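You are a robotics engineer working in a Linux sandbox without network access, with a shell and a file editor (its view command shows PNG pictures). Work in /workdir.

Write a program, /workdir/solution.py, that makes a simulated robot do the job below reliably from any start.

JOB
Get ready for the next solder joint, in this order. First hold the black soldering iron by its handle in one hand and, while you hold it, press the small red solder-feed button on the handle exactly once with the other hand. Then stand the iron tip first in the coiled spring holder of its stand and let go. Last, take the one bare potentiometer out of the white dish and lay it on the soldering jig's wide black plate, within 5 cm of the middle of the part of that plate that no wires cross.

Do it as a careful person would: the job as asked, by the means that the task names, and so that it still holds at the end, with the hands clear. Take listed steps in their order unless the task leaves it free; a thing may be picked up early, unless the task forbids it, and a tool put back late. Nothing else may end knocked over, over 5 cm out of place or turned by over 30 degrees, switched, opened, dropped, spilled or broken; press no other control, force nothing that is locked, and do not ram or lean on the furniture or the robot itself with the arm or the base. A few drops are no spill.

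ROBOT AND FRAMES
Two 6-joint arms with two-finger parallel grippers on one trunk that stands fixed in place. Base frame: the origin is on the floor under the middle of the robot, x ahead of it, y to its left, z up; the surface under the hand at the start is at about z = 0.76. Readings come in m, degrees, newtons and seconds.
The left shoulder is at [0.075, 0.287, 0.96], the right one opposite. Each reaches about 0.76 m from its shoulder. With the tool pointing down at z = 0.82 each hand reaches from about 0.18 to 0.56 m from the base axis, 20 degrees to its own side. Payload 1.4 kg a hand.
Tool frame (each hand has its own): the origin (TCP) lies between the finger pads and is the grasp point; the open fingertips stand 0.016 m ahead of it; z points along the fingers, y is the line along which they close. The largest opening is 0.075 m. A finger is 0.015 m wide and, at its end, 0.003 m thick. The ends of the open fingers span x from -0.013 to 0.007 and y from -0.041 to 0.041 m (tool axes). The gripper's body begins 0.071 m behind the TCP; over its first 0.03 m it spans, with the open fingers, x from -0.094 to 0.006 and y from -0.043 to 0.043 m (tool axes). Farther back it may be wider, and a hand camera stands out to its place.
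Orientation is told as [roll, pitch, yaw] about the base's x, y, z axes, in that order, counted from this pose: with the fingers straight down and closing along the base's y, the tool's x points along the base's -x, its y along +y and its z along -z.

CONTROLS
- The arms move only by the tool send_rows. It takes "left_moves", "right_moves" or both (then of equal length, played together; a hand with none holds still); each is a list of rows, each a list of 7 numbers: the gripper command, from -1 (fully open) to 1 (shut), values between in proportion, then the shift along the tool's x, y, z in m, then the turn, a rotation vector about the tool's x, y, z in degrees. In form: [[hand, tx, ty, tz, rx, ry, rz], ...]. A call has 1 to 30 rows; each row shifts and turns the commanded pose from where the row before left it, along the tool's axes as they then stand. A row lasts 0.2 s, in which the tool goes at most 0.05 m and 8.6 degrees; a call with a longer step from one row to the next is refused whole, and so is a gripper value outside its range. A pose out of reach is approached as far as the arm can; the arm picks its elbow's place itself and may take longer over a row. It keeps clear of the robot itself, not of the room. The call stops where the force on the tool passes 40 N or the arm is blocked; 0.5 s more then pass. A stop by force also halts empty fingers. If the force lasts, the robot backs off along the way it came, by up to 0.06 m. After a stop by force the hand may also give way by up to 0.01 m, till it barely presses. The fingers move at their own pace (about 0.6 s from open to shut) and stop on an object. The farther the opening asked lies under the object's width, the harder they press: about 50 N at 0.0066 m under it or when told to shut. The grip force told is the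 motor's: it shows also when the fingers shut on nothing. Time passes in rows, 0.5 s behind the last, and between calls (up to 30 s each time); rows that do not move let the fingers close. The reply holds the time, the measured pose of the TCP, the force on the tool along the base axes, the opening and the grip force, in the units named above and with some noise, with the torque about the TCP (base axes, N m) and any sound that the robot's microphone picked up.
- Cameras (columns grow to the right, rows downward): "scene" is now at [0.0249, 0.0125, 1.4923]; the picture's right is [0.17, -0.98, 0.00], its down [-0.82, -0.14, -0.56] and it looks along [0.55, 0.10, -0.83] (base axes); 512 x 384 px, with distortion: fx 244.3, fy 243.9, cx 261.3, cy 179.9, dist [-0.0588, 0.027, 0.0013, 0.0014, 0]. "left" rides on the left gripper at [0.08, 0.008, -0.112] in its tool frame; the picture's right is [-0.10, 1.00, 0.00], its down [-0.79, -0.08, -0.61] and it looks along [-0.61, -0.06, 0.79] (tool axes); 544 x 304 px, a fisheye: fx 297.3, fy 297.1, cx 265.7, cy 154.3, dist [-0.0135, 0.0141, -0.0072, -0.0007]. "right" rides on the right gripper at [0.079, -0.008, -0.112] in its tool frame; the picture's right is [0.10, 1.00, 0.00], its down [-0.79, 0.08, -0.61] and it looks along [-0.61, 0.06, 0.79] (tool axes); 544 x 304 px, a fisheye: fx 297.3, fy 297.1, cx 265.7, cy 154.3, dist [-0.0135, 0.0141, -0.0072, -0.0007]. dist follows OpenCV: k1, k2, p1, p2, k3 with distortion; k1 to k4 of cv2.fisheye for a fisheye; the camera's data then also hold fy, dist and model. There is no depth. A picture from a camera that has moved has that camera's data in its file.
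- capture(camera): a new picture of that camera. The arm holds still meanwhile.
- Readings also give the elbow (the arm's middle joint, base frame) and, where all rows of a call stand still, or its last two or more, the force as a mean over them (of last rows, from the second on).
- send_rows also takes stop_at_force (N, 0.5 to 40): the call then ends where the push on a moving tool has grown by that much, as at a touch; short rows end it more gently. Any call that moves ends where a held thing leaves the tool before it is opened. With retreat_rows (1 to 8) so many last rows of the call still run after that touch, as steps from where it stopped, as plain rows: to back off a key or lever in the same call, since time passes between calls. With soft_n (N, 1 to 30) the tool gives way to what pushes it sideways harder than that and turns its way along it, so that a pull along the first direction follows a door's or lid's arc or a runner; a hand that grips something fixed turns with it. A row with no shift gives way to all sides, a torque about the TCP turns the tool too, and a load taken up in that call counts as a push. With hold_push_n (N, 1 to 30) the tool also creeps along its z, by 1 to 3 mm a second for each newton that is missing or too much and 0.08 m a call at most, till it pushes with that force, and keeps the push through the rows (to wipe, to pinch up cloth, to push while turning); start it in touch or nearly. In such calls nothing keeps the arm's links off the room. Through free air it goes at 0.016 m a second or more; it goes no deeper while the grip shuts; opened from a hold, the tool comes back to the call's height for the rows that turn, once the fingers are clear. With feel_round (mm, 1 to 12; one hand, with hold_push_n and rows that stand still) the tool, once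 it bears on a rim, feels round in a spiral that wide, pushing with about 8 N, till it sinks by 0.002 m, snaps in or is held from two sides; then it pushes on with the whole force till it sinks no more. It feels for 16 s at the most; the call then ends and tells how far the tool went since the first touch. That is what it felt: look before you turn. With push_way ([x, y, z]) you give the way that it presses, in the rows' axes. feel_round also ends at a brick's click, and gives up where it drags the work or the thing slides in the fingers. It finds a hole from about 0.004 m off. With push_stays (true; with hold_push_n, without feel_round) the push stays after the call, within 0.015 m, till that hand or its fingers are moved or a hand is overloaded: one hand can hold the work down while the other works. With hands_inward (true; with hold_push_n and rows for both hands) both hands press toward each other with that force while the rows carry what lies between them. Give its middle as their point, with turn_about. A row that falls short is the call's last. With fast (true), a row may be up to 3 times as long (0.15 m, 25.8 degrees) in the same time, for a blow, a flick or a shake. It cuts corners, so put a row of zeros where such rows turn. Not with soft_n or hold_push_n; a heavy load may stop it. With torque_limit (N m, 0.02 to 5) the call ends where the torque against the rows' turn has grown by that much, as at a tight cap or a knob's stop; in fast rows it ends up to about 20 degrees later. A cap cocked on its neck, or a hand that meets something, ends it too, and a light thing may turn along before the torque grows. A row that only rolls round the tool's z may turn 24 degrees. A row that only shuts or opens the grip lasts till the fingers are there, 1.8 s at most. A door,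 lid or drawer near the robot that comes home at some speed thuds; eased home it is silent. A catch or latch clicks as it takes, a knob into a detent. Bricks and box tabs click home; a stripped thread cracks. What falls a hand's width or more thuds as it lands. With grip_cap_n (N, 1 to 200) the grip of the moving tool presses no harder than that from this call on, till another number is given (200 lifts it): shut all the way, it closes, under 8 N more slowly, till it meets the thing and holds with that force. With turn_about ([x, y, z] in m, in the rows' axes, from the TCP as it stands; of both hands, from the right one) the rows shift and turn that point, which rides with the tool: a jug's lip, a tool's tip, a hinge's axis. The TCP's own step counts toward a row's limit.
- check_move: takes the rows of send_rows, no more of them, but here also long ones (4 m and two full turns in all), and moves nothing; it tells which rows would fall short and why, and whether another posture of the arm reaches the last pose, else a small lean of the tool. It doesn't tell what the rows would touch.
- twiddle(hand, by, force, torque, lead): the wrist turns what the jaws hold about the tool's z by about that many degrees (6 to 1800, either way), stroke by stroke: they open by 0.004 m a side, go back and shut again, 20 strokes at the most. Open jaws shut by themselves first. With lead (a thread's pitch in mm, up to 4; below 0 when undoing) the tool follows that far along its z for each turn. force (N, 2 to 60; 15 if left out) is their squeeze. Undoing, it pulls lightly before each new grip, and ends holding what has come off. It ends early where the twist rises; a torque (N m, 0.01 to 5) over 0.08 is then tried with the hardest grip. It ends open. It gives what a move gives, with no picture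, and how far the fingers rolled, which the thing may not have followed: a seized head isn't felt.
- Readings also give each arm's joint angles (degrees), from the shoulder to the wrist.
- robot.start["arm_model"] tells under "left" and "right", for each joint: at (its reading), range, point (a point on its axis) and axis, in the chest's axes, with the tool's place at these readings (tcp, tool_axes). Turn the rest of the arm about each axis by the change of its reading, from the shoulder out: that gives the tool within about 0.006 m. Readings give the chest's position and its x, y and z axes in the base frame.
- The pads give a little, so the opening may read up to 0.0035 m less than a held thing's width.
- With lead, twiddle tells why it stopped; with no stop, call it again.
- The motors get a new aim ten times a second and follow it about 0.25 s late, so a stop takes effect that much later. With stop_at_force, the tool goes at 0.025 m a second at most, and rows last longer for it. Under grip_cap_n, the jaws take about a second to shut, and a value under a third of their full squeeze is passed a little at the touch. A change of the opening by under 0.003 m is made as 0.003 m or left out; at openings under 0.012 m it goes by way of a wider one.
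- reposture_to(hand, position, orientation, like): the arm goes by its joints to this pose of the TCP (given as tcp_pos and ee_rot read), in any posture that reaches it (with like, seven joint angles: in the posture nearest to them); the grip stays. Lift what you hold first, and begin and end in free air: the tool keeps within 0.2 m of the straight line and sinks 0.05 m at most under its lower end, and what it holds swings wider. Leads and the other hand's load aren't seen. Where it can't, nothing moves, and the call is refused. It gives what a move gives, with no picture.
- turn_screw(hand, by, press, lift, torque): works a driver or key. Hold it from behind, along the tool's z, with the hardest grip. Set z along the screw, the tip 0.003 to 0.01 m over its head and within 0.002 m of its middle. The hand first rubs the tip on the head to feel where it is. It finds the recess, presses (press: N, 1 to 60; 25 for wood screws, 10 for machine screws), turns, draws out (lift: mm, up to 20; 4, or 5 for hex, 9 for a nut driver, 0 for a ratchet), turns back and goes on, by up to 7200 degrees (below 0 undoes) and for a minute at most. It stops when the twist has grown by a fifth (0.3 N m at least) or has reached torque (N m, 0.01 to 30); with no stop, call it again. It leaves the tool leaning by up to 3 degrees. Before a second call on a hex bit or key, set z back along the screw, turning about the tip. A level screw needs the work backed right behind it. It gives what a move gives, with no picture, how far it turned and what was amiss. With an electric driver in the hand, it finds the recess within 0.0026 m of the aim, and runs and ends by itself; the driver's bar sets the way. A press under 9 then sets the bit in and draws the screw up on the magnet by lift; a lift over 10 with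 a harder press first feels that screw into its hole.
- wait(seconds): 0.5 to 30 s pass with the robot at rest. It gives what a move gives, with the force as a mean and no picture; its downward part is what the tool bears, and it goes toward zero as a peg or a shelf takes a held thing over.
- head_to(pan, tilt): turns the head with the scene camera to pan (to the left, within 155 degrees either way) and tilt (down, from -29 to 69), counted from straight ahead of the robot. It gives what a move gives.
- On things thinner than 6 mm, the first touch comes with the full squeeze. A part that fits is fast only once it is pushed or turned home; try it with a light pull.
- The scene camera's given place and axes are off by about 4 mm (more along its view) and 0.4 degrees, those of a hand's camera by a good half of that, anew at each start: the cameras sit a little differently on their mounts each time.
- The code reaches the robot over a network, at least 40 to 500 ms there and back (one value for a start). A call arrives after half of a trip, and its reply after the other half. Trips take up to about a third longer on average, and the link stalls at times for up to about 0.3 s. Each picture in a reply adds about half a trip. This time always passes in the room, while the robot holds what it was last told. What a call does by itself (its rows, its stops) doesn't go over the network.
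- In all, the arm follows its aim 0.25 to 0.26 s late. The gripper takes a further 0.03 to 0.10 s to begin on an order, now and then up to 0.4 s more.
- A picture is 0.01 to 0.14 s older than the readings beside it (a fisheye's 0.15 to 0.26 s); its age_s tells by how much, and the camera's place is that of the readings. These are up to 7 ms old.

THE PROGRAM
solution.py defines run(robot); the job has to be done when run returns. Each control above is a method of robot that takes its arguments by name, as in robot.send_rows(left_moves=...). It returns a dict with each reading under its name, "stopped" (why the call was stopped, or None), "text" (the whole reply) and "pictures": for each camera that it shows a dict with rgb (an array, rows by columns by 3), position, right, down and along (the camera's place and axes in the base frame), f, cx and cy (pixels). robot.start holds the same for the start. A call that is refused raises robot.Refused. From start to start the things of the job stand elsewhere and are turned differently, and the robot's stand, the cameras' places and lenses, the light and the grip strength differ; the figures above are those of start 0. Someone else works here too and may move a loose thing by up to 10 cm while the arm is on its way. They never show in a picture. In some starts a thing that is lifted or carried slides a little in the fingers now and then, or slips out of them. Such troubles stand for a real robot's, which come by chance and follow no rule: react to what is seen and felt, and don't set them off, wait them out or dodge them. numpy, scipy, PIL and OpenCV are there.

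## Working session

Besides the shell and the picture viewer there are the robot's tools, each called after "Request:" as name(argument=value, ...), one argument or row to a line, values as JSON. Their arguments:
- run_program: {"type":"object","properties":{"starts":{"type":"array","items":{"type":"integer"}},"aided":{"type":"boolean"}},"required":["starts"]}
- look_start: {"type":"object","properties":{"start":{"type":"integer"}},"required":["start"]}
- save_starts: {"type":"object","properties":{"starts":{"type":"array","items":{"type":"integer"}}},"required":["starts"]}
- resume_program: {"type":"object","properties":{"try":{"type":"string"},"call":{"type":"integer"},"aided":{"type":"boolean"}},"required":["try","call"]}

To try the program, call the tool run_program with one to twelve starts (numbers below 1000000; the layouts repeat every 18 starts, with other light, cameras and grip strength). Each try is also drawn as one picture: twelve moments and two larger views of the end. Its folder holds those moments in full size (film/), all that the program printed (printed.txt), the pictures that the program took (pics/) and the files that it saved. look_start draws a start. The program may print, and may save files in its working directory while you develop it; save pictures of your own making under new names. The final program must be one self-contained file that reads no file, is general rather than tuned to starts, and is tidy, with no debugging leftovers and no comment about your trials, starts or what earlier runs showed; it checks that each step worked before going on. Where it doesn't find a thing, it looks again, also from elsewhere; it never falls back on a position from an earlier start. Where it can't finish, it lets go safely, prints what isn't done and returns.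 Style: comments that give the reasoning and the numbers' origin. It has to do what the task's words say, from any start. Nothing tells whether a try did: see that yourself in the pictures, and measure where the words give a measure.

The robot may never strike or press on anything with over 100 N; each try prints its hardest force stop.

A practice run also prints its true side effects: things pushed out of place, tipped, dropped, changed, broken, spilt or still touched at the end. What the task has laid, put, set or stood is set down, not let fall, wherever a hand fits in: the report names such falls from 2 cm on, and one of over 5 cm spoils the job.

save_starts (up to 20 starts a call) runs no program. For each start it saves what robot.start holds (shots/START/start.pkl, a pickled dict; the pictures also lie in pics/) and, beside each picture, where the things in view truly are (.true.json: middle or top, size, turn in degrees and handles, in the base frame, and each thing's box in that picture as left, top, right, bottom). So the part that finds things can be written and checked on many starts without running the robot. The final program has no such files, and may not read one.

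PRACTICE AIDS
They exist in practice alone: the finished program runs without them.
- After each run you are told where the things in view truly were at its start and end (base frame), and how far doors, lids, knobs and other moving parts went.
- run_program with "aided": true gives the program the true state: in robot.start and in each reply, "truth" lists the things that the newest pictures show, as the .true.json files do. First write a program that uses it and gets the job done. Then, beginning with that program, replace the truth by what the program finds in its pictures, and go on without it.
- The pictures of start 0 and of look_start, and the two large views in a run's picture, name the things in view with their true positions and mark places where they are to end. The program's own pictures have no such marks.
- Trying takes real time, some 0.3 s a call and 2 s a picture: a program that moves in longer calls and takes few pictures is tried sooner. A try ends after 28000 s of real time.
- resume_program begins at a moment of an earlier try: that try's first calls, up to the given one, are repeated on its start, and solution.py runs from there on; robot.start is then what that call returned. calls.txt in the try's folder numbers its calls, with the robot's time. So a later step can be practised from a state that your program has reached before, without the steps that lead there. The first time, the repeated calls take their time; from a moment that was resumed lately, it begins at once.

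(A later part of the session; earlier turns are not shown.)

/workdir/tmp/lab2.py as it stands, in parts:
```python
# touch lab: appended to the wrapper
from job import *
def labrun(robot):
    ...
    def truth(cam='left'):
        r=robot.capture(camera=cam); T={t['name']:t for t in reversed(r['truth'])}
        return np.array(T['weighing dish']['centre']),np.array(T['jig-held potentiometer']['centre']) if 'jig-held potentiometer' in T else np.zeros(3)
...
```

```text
NameError: name 'log' is not defined

start 32: the program crashed; ended at 5 s after 4 calls; force stops 0; side effects: none; picture: runs/019_start32/film.png
truly, at the start (base frame, m): soldering iron middle [0.4, -0.199, 0.771], turned 109.0 degrees; solder feed button middle [0.403, -0.197, 0.782], slid to -0.0 (shut 0.0, open 0.002); spring holder top [0.614, -0.116, 0.777], turned -90.0 degrees; jig-held potentiometer middle [0.57, 0.286, 0.773], turned -90.0 degrees; black jig plate top [0.43, 0.095, 0.779], turned -95.0 degrees; jig-held potentiometer middle [0.395, 0.048, 0.772], turned -95.0 degrees; potentiometer shaft middle [0.394, 0.036, 0.77], turned to 150.0 degrees (shut 0.0, open 300.0); jig-held potentiometer middle [0.411, 0.046, 0.772], turned -95.0 degrees; lead plug middle [0.427, 0.156, 0.763], turned to -0.1 degrees (shut 0.0, open 100.0); jig-held potentiometer middle [0.426, 0.045, 0.772], turned -95.0 degrees; short paper sheet middle [0.437, -0.158, 0.76], its own corners [[0.361, -0.076, 0.76], [0.347, -0.216, 0.76], [0.511, -0.234, 0.76], [0.529, -0.106, 0.76]], 100% lying open; jig-held potentiometer middle [0.442, 0.044, 0.772], turned -95.0 degrees; wire lead middle [0.416, 0.255, 0.762], turned 95.0 degrees; jig-held potentiometer middle [0.457, 0.042,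 0.772], turned -95.0 degrees; soldering jig middle [0.469, 0.046, 0.77], turned -95.0 degrees; jig-held potentiometer middle [0.473, 0.041, 0.772], turned -95.0 degrees
truly, at the end (base frame, m): soldering iron middle [0.4, -0.199, 0.771], turned 109.0 degrees; solder feed button middle [0.403, -0.197, 0.782], slid to -0.0 (shut 0.0, open 0.002); spring holder top [0.614, -0.116, 0.777], turned -90.0 degrees; black jig plate top [0.43, 0.095, 0.779], turned -95.0 degrees; lead plug middle [0.391, 0.622, 0.766], turned to -0.0 degrees (shut 0.0, open 100.0); lead plug middle [0.391, 0.64, 0.766], turned to -0.0 degrees (shut 0.0, open 100.0); lead wire middle [0.415, 0.624, 0.766], turned to 0.0 degrees (shut 0.0, open 100.0); lead plug middle [0.391, 0.657, 0.766], turned to -0.0 degrees (shut 0.0, open 100.0); lead plug middle [0.448, 0.377, 0.763], turned to 0.0 degrees (shut 0.0, open 100.0); lead wire middle [0.415, 0.64, 0.766], turned to -0.0 degrees (shut 0.0, open 100.0); lead wire middle [0.435, 0.623, 0.765], turned to -0.0 degrees (shut 0.0, open 100.0); lead plug middle [0.391, 0.672, 0.766], turned to -0.0 degrees (shut 0.0, open 100.0); lead plug middle [0.453, 0.359, 0.765], turned to -0.0 degrees (shut 0.0, open 100.0); lead wire middle [0.415, 0.656, 0.766], turned to -0.0 degrees (shut 0.0, open 100.0); solder feed tube middle [0.456, -0.591, 0.763]; lead wire middle [0.435, 0.64, 0.765], turned to -0.0 degrees (shut 0.0, open 100.0)
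truly, parts that move: solder feed button slides from 0 (shut) to 2 (open) mm: -0 at the start, -0 to -0 on the way, -0 at the end; potentiometer shaft turns from 0 (shut) to 300 (open) degrees: 150 at the start, 150 to 150 on the way, 150 at the end; lead plug turns from 0 (shut) to 100 (open) degrees: -0.1 at the start, -0.1 to -0.1 on the way, -0.1 at the end; lead plug turns from 0 (shut) to 100 (open) degrees: -0 at the start, -0 to -0 on the way, -0 at the end; lead plug turns from 0 (shut) to 100 (open) degrees: -0 at the start, -0 to -0 on the way, -0 at the end; lead wire turns from 0 (shut) to 100 (open) degrees: 0 at the start, 0 to 0 on the way, 0 at the end; lead plug turns from 0 (shut) to 100 (open) degrees: -0 at the start, -0 to -0 on the way, -0 at the end; lead plug turns from 0 (shut) to 100 (open) degrees: 0 at the start, 0 to 0 on the way, 0 at the end
Traceback (most recent call last):
  File "/workdir/job.py", line 1271, in run
    job.attempt()
    ~~~~~~~~~~~^^
  File "/workdir/job.py", line 840, in attempt
    self.pick()
    ~~~~~~~~~^^
  File "/workdir/job.py", line 871, in pick
    log("head iron", button, degrees)
    ^^^
NameError: name 'log' is not defined

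start 16: the program crashed; ended at 5 s after 4 calls; force stops 0; side effects: none; picture: runs/019_start16/film.png
truly, at the start (base frame, m): soldering iron middle [0.398, -0.2, 0.771], turned 111.0 degrees; solder feed button middle [0.402, -0.198, 0.782], slid to -0.0 (shut 0.0, open 0.002); spring holder top [0.614, -0.116, 0.777], turned -90.0 degrees; jig-held potentiometer middle [0.57, 0.286, 0.773], turned -90.0 degrees; black jig plate top [0.43, 0.095, 0.779], turned -95.0 degrees; jig-held potentiometer middle [0.395, 0.048, 0.772], turned -95.0 degrees; potentiometer shaft middle [0.394, 0.036, 0.77], turned to 150.0 degrees (shut 0.0, open 300.0); jig-held potentiometer middle [0.411, 0.046, 0.772], turned -95.0 degrees; lead plug middle [0.427, 0.156, 0.763], turned to -0.1 degrees (shut 0.0, open 100.0); jig-held potentiometer middle [0.426, 0.045, 0.772], turned -95.0 degrees; short paper sheet middle [0.437, -0.158, 0.76], its own corners [[0.361, -0.076, 0.76], [0.347, -0.216, 0.761], [0.511, -0.234, 0.76], [0.529, -0.106, 0.76]], 100% lying open; jig-held potentiometer middle [0.442, 0.044, 0.772], turned -95.0 degrees; jig-held potentiometer middle [0.457, 0.042, 0.772], turned -95.0 degrees; soldering jig middle [0.469, 0.046, 0.77], turned -95.0 degrees; wire lead middle [0.416, 0.255, 0.762], turned 95.0 degrees; jig-held potentiometer middle [0.473, 0.041, 0.772], turned -95.0 degrees
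truly, at the end (base frame, m): soldering iron middle [0.398, -0.2, 0.771], turned 111.0 degrees; solder feed button middle [0.402, -0.198, 0.782], slid to -0.0 (shut 0.0, open 0.002); spring holder top [0.614, -0.116, 0.777], turned -90.0 degrees; black jig plate top [0.43, 0.095, 0.779], turned -95.0 degrees; lead plug middle [0.391, 0.622, 0.766], turned to -0.0 degrees (shut 0.0, open 100.0); lead plug middle [0.391, 0.64, 0.766], turned to -0.0 degrees (shut 0.0, open 100.0); lead wire middle [0.415, 0.624, 0.766], turned to 0.0 degrees (shut 0.0, open 100.0); lead plug middle [0.391, 0.657, 0.766], turned to -0.0 degrees (shut 0.0, open 100.0); lead plug middle [0.448, 0.377, 0.763], turned to 0.0 degrees (shut 0.0, open 100.0); lead wire middle [0.415, 0.64, 0.766], turned to -0.0 degrees (shut 0.0, open 100.0); lead wire middle [0.435, 0.623, 0.765], turned to -0.0 degrees (shut 0.0, open 100.0); lead plug middle [0.391, 0.672, 0.766], turned to -0.0 degrees (shut 0.0, open 100.0); lead plug middle [0.453, 0.359, 0.765], turned to -0.0 degrees (shut 0.0, open 100.0); lead wire middle [0.415, 0.656, 0.766], turned to -0.0 degrees (shut 0.0, open 100.0); lead wire middle [0.435, 0.64, 0.765], turned to -0.0 degrees (shut 0.0, open 100.0); lead plug middle [0.462, 0.364, 0.763], turned to 0.0 degrees (shut 0.0, open 100.0)
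truly, parts that move: solder feed button slides from 0 (shut) to 2 (open) mm: -0 at the start, -0 to -0 on the way, -0 at the end; potentiometer shaft turns from 0 (shut) to 300 (open) degrees: 150 at the start, 150 to 150 on the way, 150 at the end; lead plug turns from 0 (shut) to 100 (open) degrees: -0.1 at the start, -0.1 to -0.1 on the way, -0.1 at the end; lead plug turns from 0 (shut) to 100 (open) degrees: -0 at the start, -0 to -0 on the way, -0 at the end; lead plug turns from 0 (shut) to 100 (open) degrees: -0 at the start, -0 to -0 on the way, -0 at the end; lead wire turns from 0 (shut) to 100 (open) degrees: 0 at the start, 0 to 0 on the way, 0 at the end; lead plug turns from 0 (shut) to 100 (open) degrees: -0 at the start, -0 to -0 on the way, -0 at the end; lead plug turns from 0 (shut) to 100 (open) degrees: 0 at the start, 0 to 0 on the way, 0 at the end
Traceback (most recent call last):
  File "/workdir/job.py", line 1271, in run
    job.attempt()
    ~~~~~~~~~~~^^
  File "/workdir/job.py", line 840, in attempt
    self.pick()
    ~~~~~~~~~^^
  File "/workdir/job.py", line 871, in pick
    log("head iron", button, degrees)
    ^^^
NameError: name 'log' is not defined

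start 3: the program crashed; ended at 5 s after 4 calls; force stops 0; side effects: none; picture: runs/019_start3/film.png
truly, at the start (base frame, m): soldering iron middle [0.343, -0.269, 0.771], turned 112.0 degrees; solder feed button middle [0.347, -0.268, 0.782], slid to -0.0 (shut 0.0, open 0.002); spring holder top [0.564, -0.166, 0.777], turned -90.0 degrees; jig-held potentiometer middle [0.52, 0.236, 0.773], turned -90.0 degrees; black jig plate top [0.38, 0.045, 0.779], turned -95.0 degrees; lead plug middle [0.377, 0.106, 0.763], turned to -0.1 degrees (shut 0.0, open 100.0); jig-held potentiometer middle [0.345, -0.002, 0.772], turned -95.0 degrees; jig-held potentiometer middle [0.361, -0.004, 0.772], turned -95.0 degrees; wire lead middle [0.366, 0.205, 0.762], turned 95.0 degrees; jig-held potentiometer middle [0.376, -0.005, 0.772], turned -95.0 degrees; potentiometer shaft middle [0.344, -0.014, 0.77], turned to 150.0 degrees (shut 0.0, open 300.0); lead plug middle [0.457, 0.114, 0.777], turned to 0.0 degrees (shut 0.0, open 100.0); potentiometer shaft middle [0.36, -0.016, 0.77], turned to 150.0 degrees (shut 0.0, open 300.0); soldering jig middle [0.419, -0.004, 0.77], turned -95.0 degrees; jig-held potentiometer middle [0.392, -0.006, 0.772], turned -95.0 degrees; short paper sheet middle [0.387, -0.208, 0.76], its own corners [[0.311, -0.126, 0.76], [0.297, -0.266, 0.761], [0.461, -0.284, 0.76], [0.479, -0.156, 0.76]], 100% lying open
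truly, at the end (base frame, m): soldering iron middle [0.343, -0.269, 0.771], turned 112.0 degrees; solder feed button middle [0.347, -0.268, 0.782], slid to -0.0 (shut 0.0, open 0.002); spring holder top [0.564, -0.166, 0.777], turned -90.0 degrees; black jig plate top [0.38, 0.045, 0.779], turned -95.0 degrees; lead plug middle [0.341, 0.572, 0.766], turned to -0.0 degrees (shut 0.0, open 100.0); lead plug middle [0.341, 0.59, 0.766], turned to -0.0 degrees (shut 0.0, open 100.0); lead wire middle [0.365, 0.574, 0.766], turned to 0.0 degrees (shut 0.0, open 100.0); lead plug middle [0.341, 0.607, 0.766], turned to -0.0 degrees (shut 0.0, open 100.0); lead wire middle [0.365, 0.59, 0.766], turned to -0.0 degrees (shut 0.0, open 100.0); lead wire middle [0.385, 0.573, 0.765], turned to -0.0 degrees (shut 0.0, open 100.0); lead plug middle [0.341, 0.622, 0.766], turned to -0.0 degrees (shut 0.0, open 100.0); lead wire middle [0.365, 0.606, 0.766], turned to -0.0 degrees (shut 0.0, open 100.0); lead wire middle [0.385, 0.59, 0.765], turned to -0.0 degrees (shut 0.0, open 100.0); lead wire middle [0.406, 0.573, 0.766], turned to 0.0 degrees (shut 0.0, open 100.0); lead wire middle [0.365, 0.625, 0.766], turned to 0.0 degrees (shut 0.0, open 100.0); lead wire middle [0.385, 0.607, 0.765], turned to -0.0 degrees (shut 0.0, open 100.0)
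truly, parts that move: solder feed button slides from 0 (shut) to 2 (open) mm: -0 at the start, -0 to -0 on the way, -0 at the end; lead plug turns from 0 (shut) to 100 (open) degrees: -0.1 at the start, -0.1 to -0.1 on the way, -0.1 at the end; potentiometer shaft turns from 0 (shut) to 300 (open) degrees: 150 at the start, 150 to 150 on the way, 150 at the end; lead plug turns from 0 (shut) to 100 (open) degrees: 0 at the start, 0 to 0 on the way, 0 at the end; potentiometer shaft turns from 0 (shut) to 300 (open) degrees: 150 at the start, 150 to 150 on the way, 150 at the end; lead plug turns from 0 (shut) to 100 (open) degrees: -0 at the start, -0 to -0 on the way, -0 at the end; lead plug turns from 0 (shut) to 100 (open) degrees: -0 at the start, -0 to -0 on the way, -0 at the end; lead wire turns from 0 (shut) to 100 (open) degrees: 0 at the start, 0 to 0 on the way, 0 at the end
Traceback (most recent call last):
  File "/workdir/job.py", line 1271, in run
    job.attempt()
    ~~~~~~~~~~~^^
  File "/workdir/job.py", line 840, in attempt
    self.pick()
    ~~~~~~~~~^^
  File "/workdir/job.py", line 871, in pick
    log("head iron", button, degrees)
    ^^^
NameError: name 'log' is not defined
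```

```bash
cd /workdir; sed -i 's/^from job import \*$/_run=run\nfrom job import *\nrun=_run/' tmp/lab2.py; cat tmp/wrapper.py tmp/lab2.py > solution.py; rm -rf runs/019_*
```

```text
(no output)
```

Request:
run_program(
  starts=[19],
  aided=true,
)

```text
start 19: the program ran to its end; ended at 6 s after 4 calls; force stops 0; side effects: none; picture: runs/020_start19/film.png
truly, at the start (base frame, m): soldering iron middle [0.269, -0.314, 0.771], turned 102.0 degrees; solder feed button middle [0.273, -0.312, 0.782], slid to -0.0 (shut 0.0, open 0.002); spring holder top [0.464, -0.216, 0.777], turned -90.0 degrees; jig-held potentiometer middle [0.42, 0.186, 0.773], turned -90.0 degrees; black jig plate top [0.28, -0.005, 0.779], turned -95.0 degrees; lead wire middle [0.352, 0.029, 0.78], turned to -0.0 degrees (shut 0.0, open 100.0); jig-held potentiometer middle [0.261, -0.054, 0.772], turned -95.0 degrees; jig-held potentiometer middle [0.276, -0.055, 0.772], turned -95.0 degrees; jig-held potentiometer middle [0.245, -0.052, 0.772], turned -95.0 degrees; soldering jig middle [0.319, -0.054, 0.77], turned -95.0 degrees; jig-held potentiometer middle [0.292, -0.056, 0.772], turned -95.0 degrees; lead wire middle [0.355, -0.028, 0.78], turned to -0.7 degrees (shut 0.0, open 100.0); lead plug middle [0.277, 0.056, 0.763], turned to -0.1 degrees (shut 0.0, open 100.0); jig-held potentiometer middle [0.307, -0.058, 0.772], turned -95.0 degrees; potentiometer shaft middle [0.26, -0.066, 0.77], turned to 150.0 degrees (shut 0.0, open 300.0); potentiometer shaft middle [0.275, -0.067, 0.77], turned to 150.0 degrees (shut 0.0, open 300.0)
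truly, at the end (base frame, m): soldering iron middle [0.269, -0.314, 0.771], turned 102.0 degrees; solder feed button middle [0.273, -0.312, 0.782], slid to -0.0 (shut 0.0, open 0.002); spring holder top [0.464, -0.216, 0.777], turned -90.0 degrees; jig-held potentiometer middle [0.42, 0.186, 0.773], turned -90.0 degrees; black jig plate top [0.28, -0.005, 0.779], turned -95.0 degrees; lead plug middle [0.241, 0.522, 0.766], turned to -0.0 degrees (shut 0.0, open 100.0); lead wire middle [0.265, 0.524, 0.766], turned to 0.0 degrees (shut 0.0, open 100.0); lead plug middle [0.241, 0.54, 0.766], turned to -0.0 degrees (shut 0.0, open 100.0); lead wire middle [0.285, 0.523, 0.765], turned to -0.0 degrees (shut 0.0, open 100.0); lead wire middle [0.265, 0.54, 0.766], turned to -0.0 degrees (shut 0.0, open 100.0); lead wire middle [0.285, 0.54, 0.765], turned to -0.0 degrees (shut 0.0, open 100.0); lead wire middle [0.265, 0.556, 0.766], turned to -0.0 degrees (shut 0.0, open 100.0); lead wire middle [0.306, 0.523, 0.766], turned to 0.0 degrees (shut 0.0, open 100.0); lead plug middle [0.241, 0.572, 0.766], turned to -0.0 degrees (shut 0.0, open 100.0); lead dish middle [0.305, 0.54, 0.773], turned -90.0 degrees; lead wire middle [0.285, 0.557, 0.765], turned to -0.0 degrees (shut 0.0, open 100.0)
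truly, parts that move: solder feed button slides from 0 (shut) to 2 (open) mm: -0 at the start, -0 to -0 on the way, -0 at the end; lead wire turns from 0 (shut) to 100 (open) degrees: -0 at the start, -0 to -0 on the way, -0 at the end; lead wire turns from 0 (shut) to 100 (open) degrees: -0.7 at the start, -0.7 to -0.7 on the way, -0.7 at the end; lead plug turns from 0 (shut) to 100 (open) degrees: -0.1 at the start, -0.1 to -0.1 on the way, -0.1 at the end; potentiometer shaft turns from 0 (shut) to 300 (open) degrees: 150 at the start, 150 to 150 on the way, 150 at the end; potentiometer shaft turns from 0 (shut) to 300 (open) degrees: 150 at the start, 150 to 150 on the way, 150 at the end; lead plug turns from 0 (shut) to 100 (open) degrees: -0 at the start, -0 to -0 on the way, -0 at the end; lead wire turns from 0 (shut) to 100 (open) degrees: 0 at the start, 0 to 0 on the way, 0 at the end
CRASH
```

```bash
cd /workdir; ls runs | tail -3; cat runs/$(ls runs | tail -1)/dev.txt | grep -v specks | cut -c1-220
```

```text
018_start35
018_start5
020_start19
[c4 p1 t5.3] Traceback (most recent call last):
  File "solution.py", line 31, in run
    try: job.run(spy)
         ~~~~~~~^^^^^
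  File "solution.py", line 43, in labrun
    d0,guess=truth('scene')
             ~~~~~^^^^^^^^^
  File "solution.py", line 42, in truth
    return np.array(T['weighing dish']['centre']),np.array(T['jig-held potentiometer']['centre']) if 'jig-held potentiometer' in T else np.zeros(3)
                    ~^^^^^^^^^^^^^^^^^
KeyError: 'weighing dish'
```

```bash
cd /workdir; python - <<'E'
s=open('tmp/lab2.py').read()
s=s.replace("""        return np.array(T['weighing dish']['centre']),np.array(T['jig-held potentiometer']['centre']) if 'jig-held potentiometer' in T else np.zeros(3)
    d0,guess=truth('scene')
""","""        if cam=='scene': return np.array(T['spring holder']['top'])
        return [np.array(T[n]['centre']) if n in T else np.full(3,np.nan) for n in ('weighing dish','jig-held potentiometer')]
    guess=truth('scene')+[-0.044,0.402,-0.004]; d0=guess+[0,0.023,-0.003]
""")
open('tmp/lab2.py','w').write(s)
E
cat tmp/wrapper.py tmp/lab2.py > solution.py
```

```text
(no output)
```

Request:
run_program(
  starts=[19,23,32,20,25,5],
  aided=true,
)

```text
start 19: the program ran to its end; ended at 58 s after 76 calls; force stops 0; side effects: none; picture: runs/021_start19/film.png
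truly, at the start (base frame, m): soldering iron middle [0.269, -0.314, 0.771], turned 102.0 degrees; solder feed button middle [0.273, -0.312, 0.782], slid to -0.0 (shut 0.0, open 0.002); spring holder top [0.464, -0.216, 0.777], turned -90.0 degrees; jig-held potentiometer middle [0.42, 0.186, 0.773], turned -90.0 degrees; black jig plate top [0.28, -0.005, 0.779], turned -95.0 degrees; lead wire middle [0.352, 0.029, 0.78], turned to -0.0 degrees (shut 0.0, open 100.0); jig-held potentiometer middle [0.261, -0.054, 0.772], turned -95.0 degrees; jig-held potentiometer middle [0.276, -0.055, 0.772], turned -95.0 degrees; jig-held potentiometer middle [0.245, -0.052, 0.772], turned -95.0 degrees; soldering jig middle [0.319, -0.054, 0.77], turned -95.0 degrees; jig-held potentiometer middle [0.292, -0.056, 0.772], turned -95.0 degrees; lead wire middle [0.355, -0.028, 0.78], turned to -0.7 degrees (shut 0.0, open 100.0); lead plug middle [0.277, 0.056, 0.763], turned to -0.1 degrees (shut 0.0, open 100.0); jig-held potentiometer middle [0.307, -0.058, 0.772], turned -95.0 degrees; potentiometer shaft middle [0.26, -0.066, 0.77], turned to 150.0 degrees (shut 0.0, open 300.0); potentiometer shaft middle [0.275, -0.067, 0.77], turned to 150.0 degrees (shut 0.0, open 300.0)
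truly, at the end (base frame, m): soldering iron middle [0.269, -0.314, 0.771], turned 102.0 degrees; solder feed button middle [0.273, -0.312, 0.782], slid to -0.0 (shut 0.0, open 0.002); spring holder top [0.464, -0.216, 0.777], turned -90.0 degrees; jig-held potentiometer middle [0.42, 0.186, 0.773], turned -90.0 degrees; black jig plate top [0.28, -0.005, 0.779], turned -95.0 degrees; weighing dish middle [0.42, 0.209, 0.77], turned -90.0 degrees; potentiometer shaft middle [0.42, 0.175, 0.768], turned to 150.0 degrees (shut 0.0, open 300.0); red wire end middle [0.353, 0.166, 0.762], turned to -0.0 degrees (shut 0.0, open 40.0); wire lead middle [0.349, 0.171, 0.762], turned -65.0 degrees; yellow wire end middle [0.35, 0.165, 0.762], turned to 0.0 degrees (shut 0.0, open 40.0); red wire end middle [0.341, 0.174, 0.766], turned to -0.0 degrees (shut 0.0, open 40.0); red wire end middle [0.344, 0.169, 0.762], turned to 0.0 degrees (shut 0.0, open 40.0); wire lead middle [0.338, 0.178, 0.765], turned -71.0 degrees; wire lead middle [0.34, 0.175, 0.762], turned -73.0 degrees; yellow wire end middle [0.341, 0.169, 0.761], turned to 0.0 degrees (shut 0.0, open 40.0); lead wire middle [0.335, 0.203, 0.762], turned to 0.0 degrees (shut 0.0, open 100.0)
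truly, parts that move: solder feed button slides from 0 (shut) to 2 (open) mm: -0 at the start, -0 to -0 on the way, -0 at the end; lead wire turns from 0 (shut) to 100 (open) degrees: -0 at the start, -0 to -0 on the way, -0 at the end; lead wire turns from 0 (shut) to 100 (open) degrees: -0.7 at the start, -0.7 to -0.7 on the way, -0.7 at the end; lead plug turns from 0 (shut) to 100 (open) degrees: -0.1 at the start, -0.1 to -0.1 on the way, -0.1 at the end; potentiometer shaft turns from 0 (shut) to 300 (open) degrees: 150 at the start, 150 to 150 on the way, 150 at the end; potentiometer shaft turns from 0 (shut) to 300 (open) degrees: 150 at the start, 150 to 150 on the way, 150 at the end; lead plug turns from 0 (shut) to 100 (open) degrees: -0 at the start, -0 to -0 on the way, -0 at the end; lead wire turns from 0 (shut) to 100 (open) degrees: 0 at the start, 0 to 0 on the way, 0 at the end

start 23: the program ran to its end; ended at 57 s after 77 calls; force stops 0; side effects: pot shaft is still touched; picture: runs/021_start23/film.png
truly, at the start (base frame, m): soldering iron middle [0.443, -0.255, 0.771], turned 105.0 degrees; solder feed button middle [0.447, -0.254, 0.782], slid to -0.0 (shut 0.0, open 0.002); spring holder top [0.664, -0.166, 0.777], turned -90.0 degrees; jig-held potentiometer middle [0.62, 0.236, 0.773], turned -90.0 degrees; black jig plate top [0.48, 0.045, 0.779], turned -95.0 degrees; jig-held potentiometer middle [0.445, -0.002, 0.772], turned -95.0 degrees; jig-held potentiometer middle [0.461, -0.004, 0.772], turned -95.0 degrees; jig-held potentiometer middle [0.476, -0.005, 0.772], turned -95.0 degrees; lead plug middle [0.477, 0.106, 0.763], turned to -0.2 degrees (shut 0.0, open 100.0); jig-held potentiometer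 middle [0.492, -0.006, 0.772], turned -95.0 degrees; jig-held potentiometer middle [0.508, -0.008, 0.772], turned -95.0 degrees; soldering jig middle [0.519, -0.004, 0.77], turned -95.0 degrees; jig-held potentiometer middle [0.523, -0.009, 0.772], turned -95.0 degrees; jig-held potentiometer middle [0.539, -0.01, 0.772], turned -95.0 degrees; lead wire middle [0.555, 0.022, 0.78], turned to -0.7 degrees (shut 0.0, open 100.0); lead plug middle [0.557, 0.113, 0.777], turned to 0.0 degrees (shut 0.0, open 100.0)
truly, at the end (base frame, m): soldering iron middle [0.443, -0.255, 0.771], turned 105.0 degrees; solder feed button middle [0.447, -0.254, 0.782], slid to -0.0 (shut 0.0, open 0.002); spring holder top [0.664, -0.166, 0.777], turned -90.0 degrees; jig-held potentiometer middle [0.627, 0.245, 0.77], turned -88.0 degrees; black jig plate top [0.48, 0.045, 0.779], turned -95.0 degrees; potentiometer shaft middle [0.627, 0.242, 0.782], turned to 150.0 degrees (shut 0.0, open 300.0); weighing dish middle [0.63, 0.252, 0.77], turned -93.0 degrees; red wire end middle [0.553, 0.216, 0.762], turned to -0.0 degrees (shut 0.0, open 40.0); yellow wire end middle [0.55, 0.215, 0.762], turned to 0.0 degrees (shut 0.0, open 40.0); wire lead middle [0.55, 0.221, 0.762], turned -65.0 degrees; red wire end middle [0.544, 0.219, 0.763], turned to -0.0 degrees (shut 0.0, open 40.0); yellow wire end middle [0.541, 0.219, 0.762], turned to 0.6 degrees (shut 0.0, open 40.0); wire lead middle [0.54, 0.225, 0.763], turned -73.0 degrees; lead wire middle [0.535, 0.253, 0.762], turned to 0.0 degrees (shut 0.0, open 100.0); red wire end middle [0.536, 0.219, 0.764], turned to 0.1 degrees (shut 0.0, open 40.0); yellow wire end middle [0.534, 0.219, 0.762], turned to -1.0 degrees (shut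 0.0, open 40.0)
truly, parts that move: solder feed button slides from 0 (shut) to 2 (open) mm: -0 at the start, -0 to -0 on the way, -0 at the end; lead plug turns from 0 (shut) to 100 (open) degrees: -0.2 at the start, -0.3 to -0.2 on the way, -0.3 at the end; lead wire turns from 0 (shut) to 100 (open) degrees: -0.7 at the start, -0.7 to 0 on the way, 0 at the end; lead plug turns from 0 (shut) to 100 (open) degrees: 0 at the start, 0 to 0 on the way, 0 at the end; lead plug turns from 0 (shut) to 100 (open) degrees: -0 at the start, -0 to -0 on the way, -0 at the end; lead plug turns from 0 (shut) to 100 (open) degrees: -0 at the start, -0 to -0 on the way, -0 at the end; lead plug turns from 0 (shut) to 100 (open) degrees: -0 at the start, -0 to -0 on the way, -0 at the end; lead wire turns from 0 (shut) to 100 (open) degrees: -0 at the start, -0 to -0 on the way, -0 at the end

start 32: the program ran to its end; ended at 56 s after 75 calls; force stops 0; side effects: none; picture: runs/021_start32/film.png
truly, at the start (base frame, m): soldering iron middle [0.4, -0.199, 0.771], turned 109.0 degrees; solder feed button middle [0.403, -0.197, 0.782], slid to -0.0 (shut 0.0, open 0.002); spring holder top [0.614, -0.116, 0.777], turned -90.0 degrees; jig-held potentiometer middle [0.57, 0.286, 0.773], turned -90.0 degrees; black jig plate top [0.43, 0.095, 0.779], turned -95.0 degrees; jig-held potentiometer middle [0.395, 0.048, 0.772], turned -95.0 degrees; potentiometer shaft middle [0.394, 0.036, 0.77], turned to 150.0 degrees (shut 0.0, open 300.0); jig-held potentiometer middle [0.411, 0.046, 0.772], turned -95.0 degrees; lead plug middle [0.427, 0.156, 0.763], turned to -0.1 degrees (shut 0.0, open 100.0); jig-held potentiometer middle [0.426, 0.045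, 0.772], turned -95.0 degrees; short paper sheet middle [0.437, -0.158, 0.76], its own corners [[0.361, -0.076, 0.76], [0.347, -0.216, 0.76], [0.511, -0.234, 0.76], [0.529, -0.106, 0.76]], 100% lying open; jig-held potentiometer middle [0.442, 0.044, 0.772], turned -95.0 degrees; wire lead middle [0.416, 0.255, 0.762], turned 95.0 degrees; jig-held potentiometer middle [0.457, 0.042, 0.772], turned -95.0 degrees; soldering jig middle [0.469, 0.046, 0.77], turned -95.0 degrees; jig-held potentiometer middle [0.473, 0.041, 0.772], turned -95.0 degrees
truly, at the end (base frame, m): soldering iron middle [0.4, -0.199, 0.771], turned 109.0 degrees; solder feed button middle [0.403, -0.197, 0.782], slid to -0.0 (shut 0.0, open 0.002); spring holder top [0.614, -0.116, 0.777], turned -90.0 degrees; jig-held potentiometer middle [0.571, 0.286, 0.773], turned -90.0 degrees; black jig plate top [0.43, 0.095, 0.779], turned -95.0 degrees; potentiometer shaft middle [0.57, 0.274, 0.768], turned to 150.0 degrees (shut 0.0, open 300.0); weighing dish middle [0.57, 0.309, 0.77], turned -91.0 degrees; red wire end middle [0.503, 0.266, 0.762], turned to -0.0 degrees (shut 0.0, open 40.0); yellow wire end middle [0.5, 0.265, 0.762], turned to 0.0 degrees (shut 0.0, open 40.0); wire lead middle [0.499, 0.271, 0.762], turned -65.0 degrees; red wire end middle [0.491, 0.274, 0.766], turned to -0.0 degrees (shut 0.0, open 40.0); red wire end middle [0.494, 0.269, 0.762], turned to 0.0 degrees (shut 0.0, open 40.0); yellow wire end middle [0.492, 0.269, 0.761], turned to 0.0 degrees (shut 0.0, open 40.0); wire lead middle [0.488, 0.278, 0.765], turned -71.0 degrees; wire lead middle [0.49, 0.275, 0.762], turned -73.0 degrees; lead wire middle [0.485, 0.303, 0.762], turned to 0.0 degrees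 (shut 0.0, open 100.0)
truly, parts that move: solder feed button slides from 0 (shut) to 2 (open) mm: -0 at the start, -0 to -0 on the way, -0 at the end; potentiometer shaft turns from 0 (shut) to 300 (open) degrees: 150 at the start, 150 to 150 on the way, 150 at the end; lead plug turns from 0 (shut) to 100 (open) degrees: -0.1 at the start, -0.1 to -0.1 on the way, -0.1 at the end; lead plug turns from 0 (shut) to 100 (open) degrees: -0 at the start, -0 to -0 on the way, -0 at the end; lead plug turns from 0 (shut) to 100 (open) degrees: -0 at the start, -0 to -0 on the way, -0 at the end; lead wire turns from 0 (shut) to 100 (open) degrees: 0 at the start, 0 to 0 on the way, 0 at the end; lead plug turns from 0 (shut) to 100 (open) degrees: -0 at the start, -0 to -0 on the way, -0 at the end; lead wire turns from 0 (shut) to 100 (open) degrees: -0 at the start, -0 to -0 on the way, -0 at the end

start 20: the program ran to its end; ended at 76 s after 74 calls; force stops 0; side effects: none; picture: runs/021_start20/film.png
truly, at the start (base frame, m): soldering iron middle [0.312, -0.301, 0.771], turned 66.0 degrees; solder feed button middle [0.316, -0.302, 0.782], slid to -0.0 (shut 0.0, open 0.002); spring holder top [0.514, -0.216, 0.777], turned -90.0 degrees; jig-held potentiometer middle [0.47, 0.186, 0.773], turned -90.0 degrees; black jig plate top [0.33, -0.005, 0.779], turned -95.0 degrees; jig-held potentiometer middle [0.295, -0.052, 0.772], turned -95.0 degrees; jig-held potentiometer middle [0.311, -0.054, 0.772], turned -95.0 degrees; potentiometer shaft middle [0.294, -0.064, 0.77], turned to 150.0 degrees (shut 0.0, open 300.0); potentiometer shaft middle [0.31, -0.066, 0.77], turned to 150.0 degrees (shut 0.0, open 300.0); jig-held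 potentiometer middle [0.326, -0.055, 0.772], turned -95.0 degrees; jig-held potentiometer middle [0.342, -0.056, 0.772], turned -95.0 degrees; jig-held potentiometer middle [0.357, -0.058, 0.772], turned -95.0 degrees; lead plug middle [0.327, 0.056, 0.763], turned to -0.1 degrees (shut 0.0, open 100.0); soldering jig middle [0.369, -0.054, 0.77], turned -95.0 degrees; jig-held potentiometer middle [0.373, -0.059, 0.772], turned -95.0 degrees; lead wire middle [0.324, 0.08, 0.762], turned to 0.0 degrees (shut 0.0, open 100.0)
truly, at the end (base frame, m): soldering iron middle [0.312, -0.301, 0.771], turned 66.0 degrees; solder feed button middle [0.316, -0.302, 0.782], slid to -0.0 (shut 0.0, open 0.002); spring holder top [0.514, -0.216, 0.777], turned -90.0 degrees; jig-held potentiometer middle [0.469, 0.186, 0.773], turned -90.0 degrees; black jig plate top [0.33, -0.005, 0.779], turned -95.0 degrees; potentiometer shaft middle [0.469, 0.175, 0.768], turned to 150.0 degrees (shut 0.0, open 300.0); weighing dish middle [0.469, 0.209, 0.77], turned -91.0 degrees; red wire end middle [0.403, 0.166, 0.762], turned to -0.0 degrees (shut 0.0, open 40.0); yellow wire end middle [0.4, 0.165, 0.762], turned to 0.0 degrees (shut 0.0, open 40.0); wire lead middle [0.399, 0.171, 0.762], turned -65.0 degrees; red wire end middle [0.391, 0.174, 0.766], turned to -0.0 degrees (shut 0.0, open 40.0); red wire end middle [0.394, 0.169, 0.762], turned to 0.0 degrees (shut 0.0, open 40.0); yellow wire end middle [0.391, 0.169, 0.761], turned to 0.0 degrees (shut 0.0, open 40.0); wire lead middle [0.388, 0.178, 0.765], turned -71.0 degrees; wire lead middle [0.39, 0.175, 0.762], turned -73.0 degrees; lead wire middle [0.385, 0.203, 0.762], turned to 0.0 degrees (shut 0.0, open 100.0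)
truly, parts that move: solder feed button slides from 0 (shut) to 2 (open) mm: -0 at the start, -0 to -0 on the way, -0 at the end; potentiometer shaft turns from 0 (shut) to 300 (open) degrees: 150 at the start, 150 to 150 on the way, 150 at the end; potentiometer shaft turns from 0 (shut) to 300 (open) degrees: 150 at the start, 150 to 150 on the way, 150 at the end; lead plug turns from 0 (shut) to 100 (open) degrees: -0.1 at the start, -0.1 to -0 on the way, -0 at the end; lead wire turns from 0 (shut) to 100 (open) degrees: 0 at the start, 0 to 0 on the way, 0 at the end; lead plug turns from 0 (shut) to 100 (open) degrees: -0 at the start, -0 to -0 on the way, -0 at the end; lead plug turns from 0 (shut) to 100 (open) degrees: -0 at the start, -0 to -0 on the way, -0 at the end; lead wire turns from 0 (shut) to 100 (open) degrees: 0 at the start, 0 to 0 on the way, 0 at the end

start 25: the program ran to its end; ended at 88 s after 75 calls; force stops 0; side effects: none; picture: runs/021_start25/film.png
truly, at the start (base frame, m): soldering iron middle [0.418, -0.19, 0.771], turned 102.0 degrees; solder feed button middle [0.422, -0.188, 0.782], slid to -0.0 (shut 0.0, open 0.002); spring holder top [0.614, -0.116, 0.777], turned -90.0 degrees; jig-held potentiometer middle [0.57, 0.286, 0.773], turned -90.0 degrees; black jig plate top [0.43, 0.095, 0.779], turned -95.0 degrees; jig-held potentiometer middle [0.395, 0.048, 0.772], turned -95.0 degrees; jig-held potentiometer middle [0.411, 0.046, 0.772], turned -95.0 degrees; lead plug middle [0.427, 0.156, 0.763], turned to -0.1 degrees (shut 0.0, open 100.0); jig-held potentiometer middle [0.426, 0.045, 0.772], turned -95.0 degrees; jig-held potentiometer middle [0.442, 0.044, 0.772], turned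 -95.0 degrees; jig-held potentiometer middle [0.457, 0.042, 0.772], turned -95.0 degrees; soldering jig middle [0.469, 0.046, 0.77], turned -95.0 degrees; jig-held potentiometer middle [0.473, 0.041, 0.772], turned -95.0 degrees; lead plug middle [0.507, 0.164, 0.778], turned to 0.0 degrees (shut 0.0, open 100.0); lead wire middle [0.505, 0.072, 0.78], turned to -0.7 degrees (shut 0.0, open 100.0); jig-held potentiometer middle [0.489, 0.04, 0.772], turned -95.0 degrees
truly, at the end (base frame, m): soldering iron middle [0.418, -0.19, 0.771], turned 102.0 degrees; solder feed button middle [0.422, -0.188, 0.782], slid to -0.0 (shut 0.0, open 0.002); spring holder top [0.614, -0.116, 0.777], turned -90.0 degrees; jig-held potentiometer middle [0.571, 0.286, 0.773], turned -91.0 degrees; black jig plate top [0.43, 0.095, 0.779], turned -95.0 degrees; potentiometer shaft middle [0.571, 0.275, 0.768], turned to 150.0 degrees (shut 0.0, open 300.0); weighing dish middle [0.571, 0.309, 0.77], turned -91.0 degrees; red wire end middle [0.503, 0.266, 0.762], turned to -0.0 degrees (shut 0.0, open 40.0); yellow wire end middle [0.5, 0.265, 0.762], turned to 0.0 degrees (shut 0.0, open 40.0); wire lead middle [0.499, 0.271, 0.762], turned -65.0 degrees; red wire end middle [0.494, 0.269, 0.762], turned to 0.0 degrees (shut 0.0, open 40.0); red wire end middle [0.491, 0.274, 0.766], turned to -0.0 degrees (shut 0.0, open 40.0); yellow wire end middle [0.492, 0.269, 0.761], turned to 0.0 degrees (shut 0.0, open 40.0); wire lead middle [0.49, 0.275, 0.762], turned -73.0 degrees; wire lead middle [0.488, 0.278, 0.765], turned -70.0 degrees; lead wire middle [0.485, 0.303, 0.762], turned to 0.0 degrees (shut 0.0, open 100.0)
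truly, parts that move: solder feed button slides from 0 (shut) to 2 (open) mm: -0 at the start, -0 to -0 on the way, -0 at the end; lead plug turns from 0 (shut) to 100 (open) degrees: -0.1 at the start, -0.1 to -0.1 on the way, -0.1 at the end; lead plug turns from 0 (shut) to 100 (open) degrees: 0 at the start, 0 to 0 on the way, 0 at the end; lead wire turns from 0 (shut) to 100 (open) degrees: -0.7 at the start, -0.7 to -0 on the way, 0 at the end; lead plug turns from 0 (shut) to 100 (open) degrees: -0 at the start, -0 to -0 on the way, -0 at the end; lead plug turns from 0 (shut) to 100 (open) degrees: 0 at the start, 0 to 0 on the way, 0 at the end; lead plug turns from 0 (shut) to 100 (open) degrees: -0 at the start, -0 to -0 on the way, -0 at the end; lead wire turns from 0 (shut) to 100 (open) degrees: 0 at the start, 0 to 0 on the way, 0 at the end

start 5: the program ran to its end; ended at 54 s after 75 calls; force stops 0; side effects: none; picture: runs/021_start5/film.png
truly, at the start (base frame, m): soldering iron middle [0.443, -0.255, 0.771], turned 105.0 degrees; solder feed button middle [0.447, -0.254, 0.782], slid to -0.0 (shut 0.0, open 0.002); spring holder top [0.664, -0.166, 0.777], turned -90.0 degrees; jig-held potentiometer middle [0.62, 0.236, 0.773], turned -90.0 degrees; black jig plate top [0.48, 0.045, 0.779], turned -95.0 degrees; jig-held potentiometer middle [0.445, -0.002, 0.772], turned -95.0 degrees; short paper sheet middle [0.487, -0.208, 0.76], its own corners [[0.411, -0.126, 0.76], [0.397, -0.266, 0.761], [0.561, -0.284, 0.76], [0.579, -0.156, 0.76]], 100% lying open; lead plug middle [0.477, 0.106, 0.763], turned to -0.2 degrees (shut 0.0, open 100.0); jig-held potentiometer middle [0.461, -0.004, 0.772], turned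 -95.0 degrees; jig-held potentiometer middle [0.476, -0.005, 0.772], turned -95.0 degrees; jig-held potentiometer middle [0.492, -0.006, 0.772], turned -95.0 degrees; jig-held potentiometer middle [0.508, -0.008, 0.772], turned -95.0 degrees; soldering jig middle [0.519, -0.004, 0.77], turned -95.0 degrees; lower paper sheet middle [0.528, -0.095, 0.76], its own corners [[0.426, 0.012, 0.76], [0.405, -0.178, 0.761], [0.63, -0.204, 0.76], [0.65, -0.011, 0.76]], 100% lying open; pen cap middle [0.557, -0.202, 0.763], turned 95.0 degrees; jig-held potentiometer middle [0.523, -0.009, 0.772], turned -95.0 degrees
truly, at the end (base frame, m): soldering iron middle [0.443, -0.255, 0.771], turned 105.0 degrees; solder feed button middle [0.447, -0.254, 0.782], slid to -0.0 (shut 0.0, open 0.002); spring holder top [0.664, -0.166, 0.777], turned -90.0 degrees; jig-held potentiometer middle [0.614, 0.237, 0.773], turned -93.0 degrees; black jig plate top [0.48, 0.045, 0.779], turned -95.0 degrees; potentiometer shaft middle [0.614, 0.225, 0.768], turned to 150.0 degrees (shut 0.0, open 300.0); weighing dish middle [0.616, 0.259, 0.77], turned -95.0 degrees; red wire end middle [0.551, 0.216, 0.762], turned to -0.0 degrees (shut 0.0, open 40.0); yellow wire end middle [0.549, 0.214, 0.762], turned to -0.0 degrees (shut 0.0, open 40.0); wire lead middle [0.548, 0.22, 0.762], turned -66.0 degrees; red wire end middle [0.541, 0.224, 0.766], turned to -0.0 degrees (shut 0.0, open 40.0); red wire end middle [0.544, 0.219, 0.762], turned to -0.0 degrees (shut 0.0, open 40.0); yellow wire end middle [0.541, 0.219, 0.761], turned to 0.0 degrees (shut 0.0, open 40.0); wire lead middle [0.538, 0.228, 0.765], turned -71.0 degrees; wire lead middle [0.54, 0.225, 0.762], turned -73.0 degrees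; lead wire middle [0.534, 0.253, 0.762], turned to 0.0 degrees (shut 0.0, open 100.0)
truly, parts that move: solder feed button slides from 0 (shut) to 2 (open) mm: -0 at the start, -0 to -0 on the way, -0 at the end; lead plug turns from 0 (shut) to 100 (open) degrees: -0.2 at the start, -0.2 to -0.2 on the way, -0.2 at the end; lead plug turns from 0 (shut) to 100 (open) degrees: -0 at the start, -0 to -0 on the way, -0 at the end; lead plug turns from 0 (shut) to 100 (open) degrees: -0 at the start, -0 to -0 on the way, -0 at the end; lead plug turns from 0 (shut) to 100 (open) degrees: -0 at the start, -0 to -0 on the way, -0 at the end; lead wire turns from 0 (shut) to 100 (open) degrees: 0 at the start, 0 to 0 on the way, 0 at the end; lead plug turns from 0 (shut) to 100 (open) degrees: -0 at the start, -0 to -0 on the way, -0 at the end; lead wire turns from 0 (shut) to 100 (open) degrees: -0 at the start, -0 to -0 on the way, -0 at the end
```

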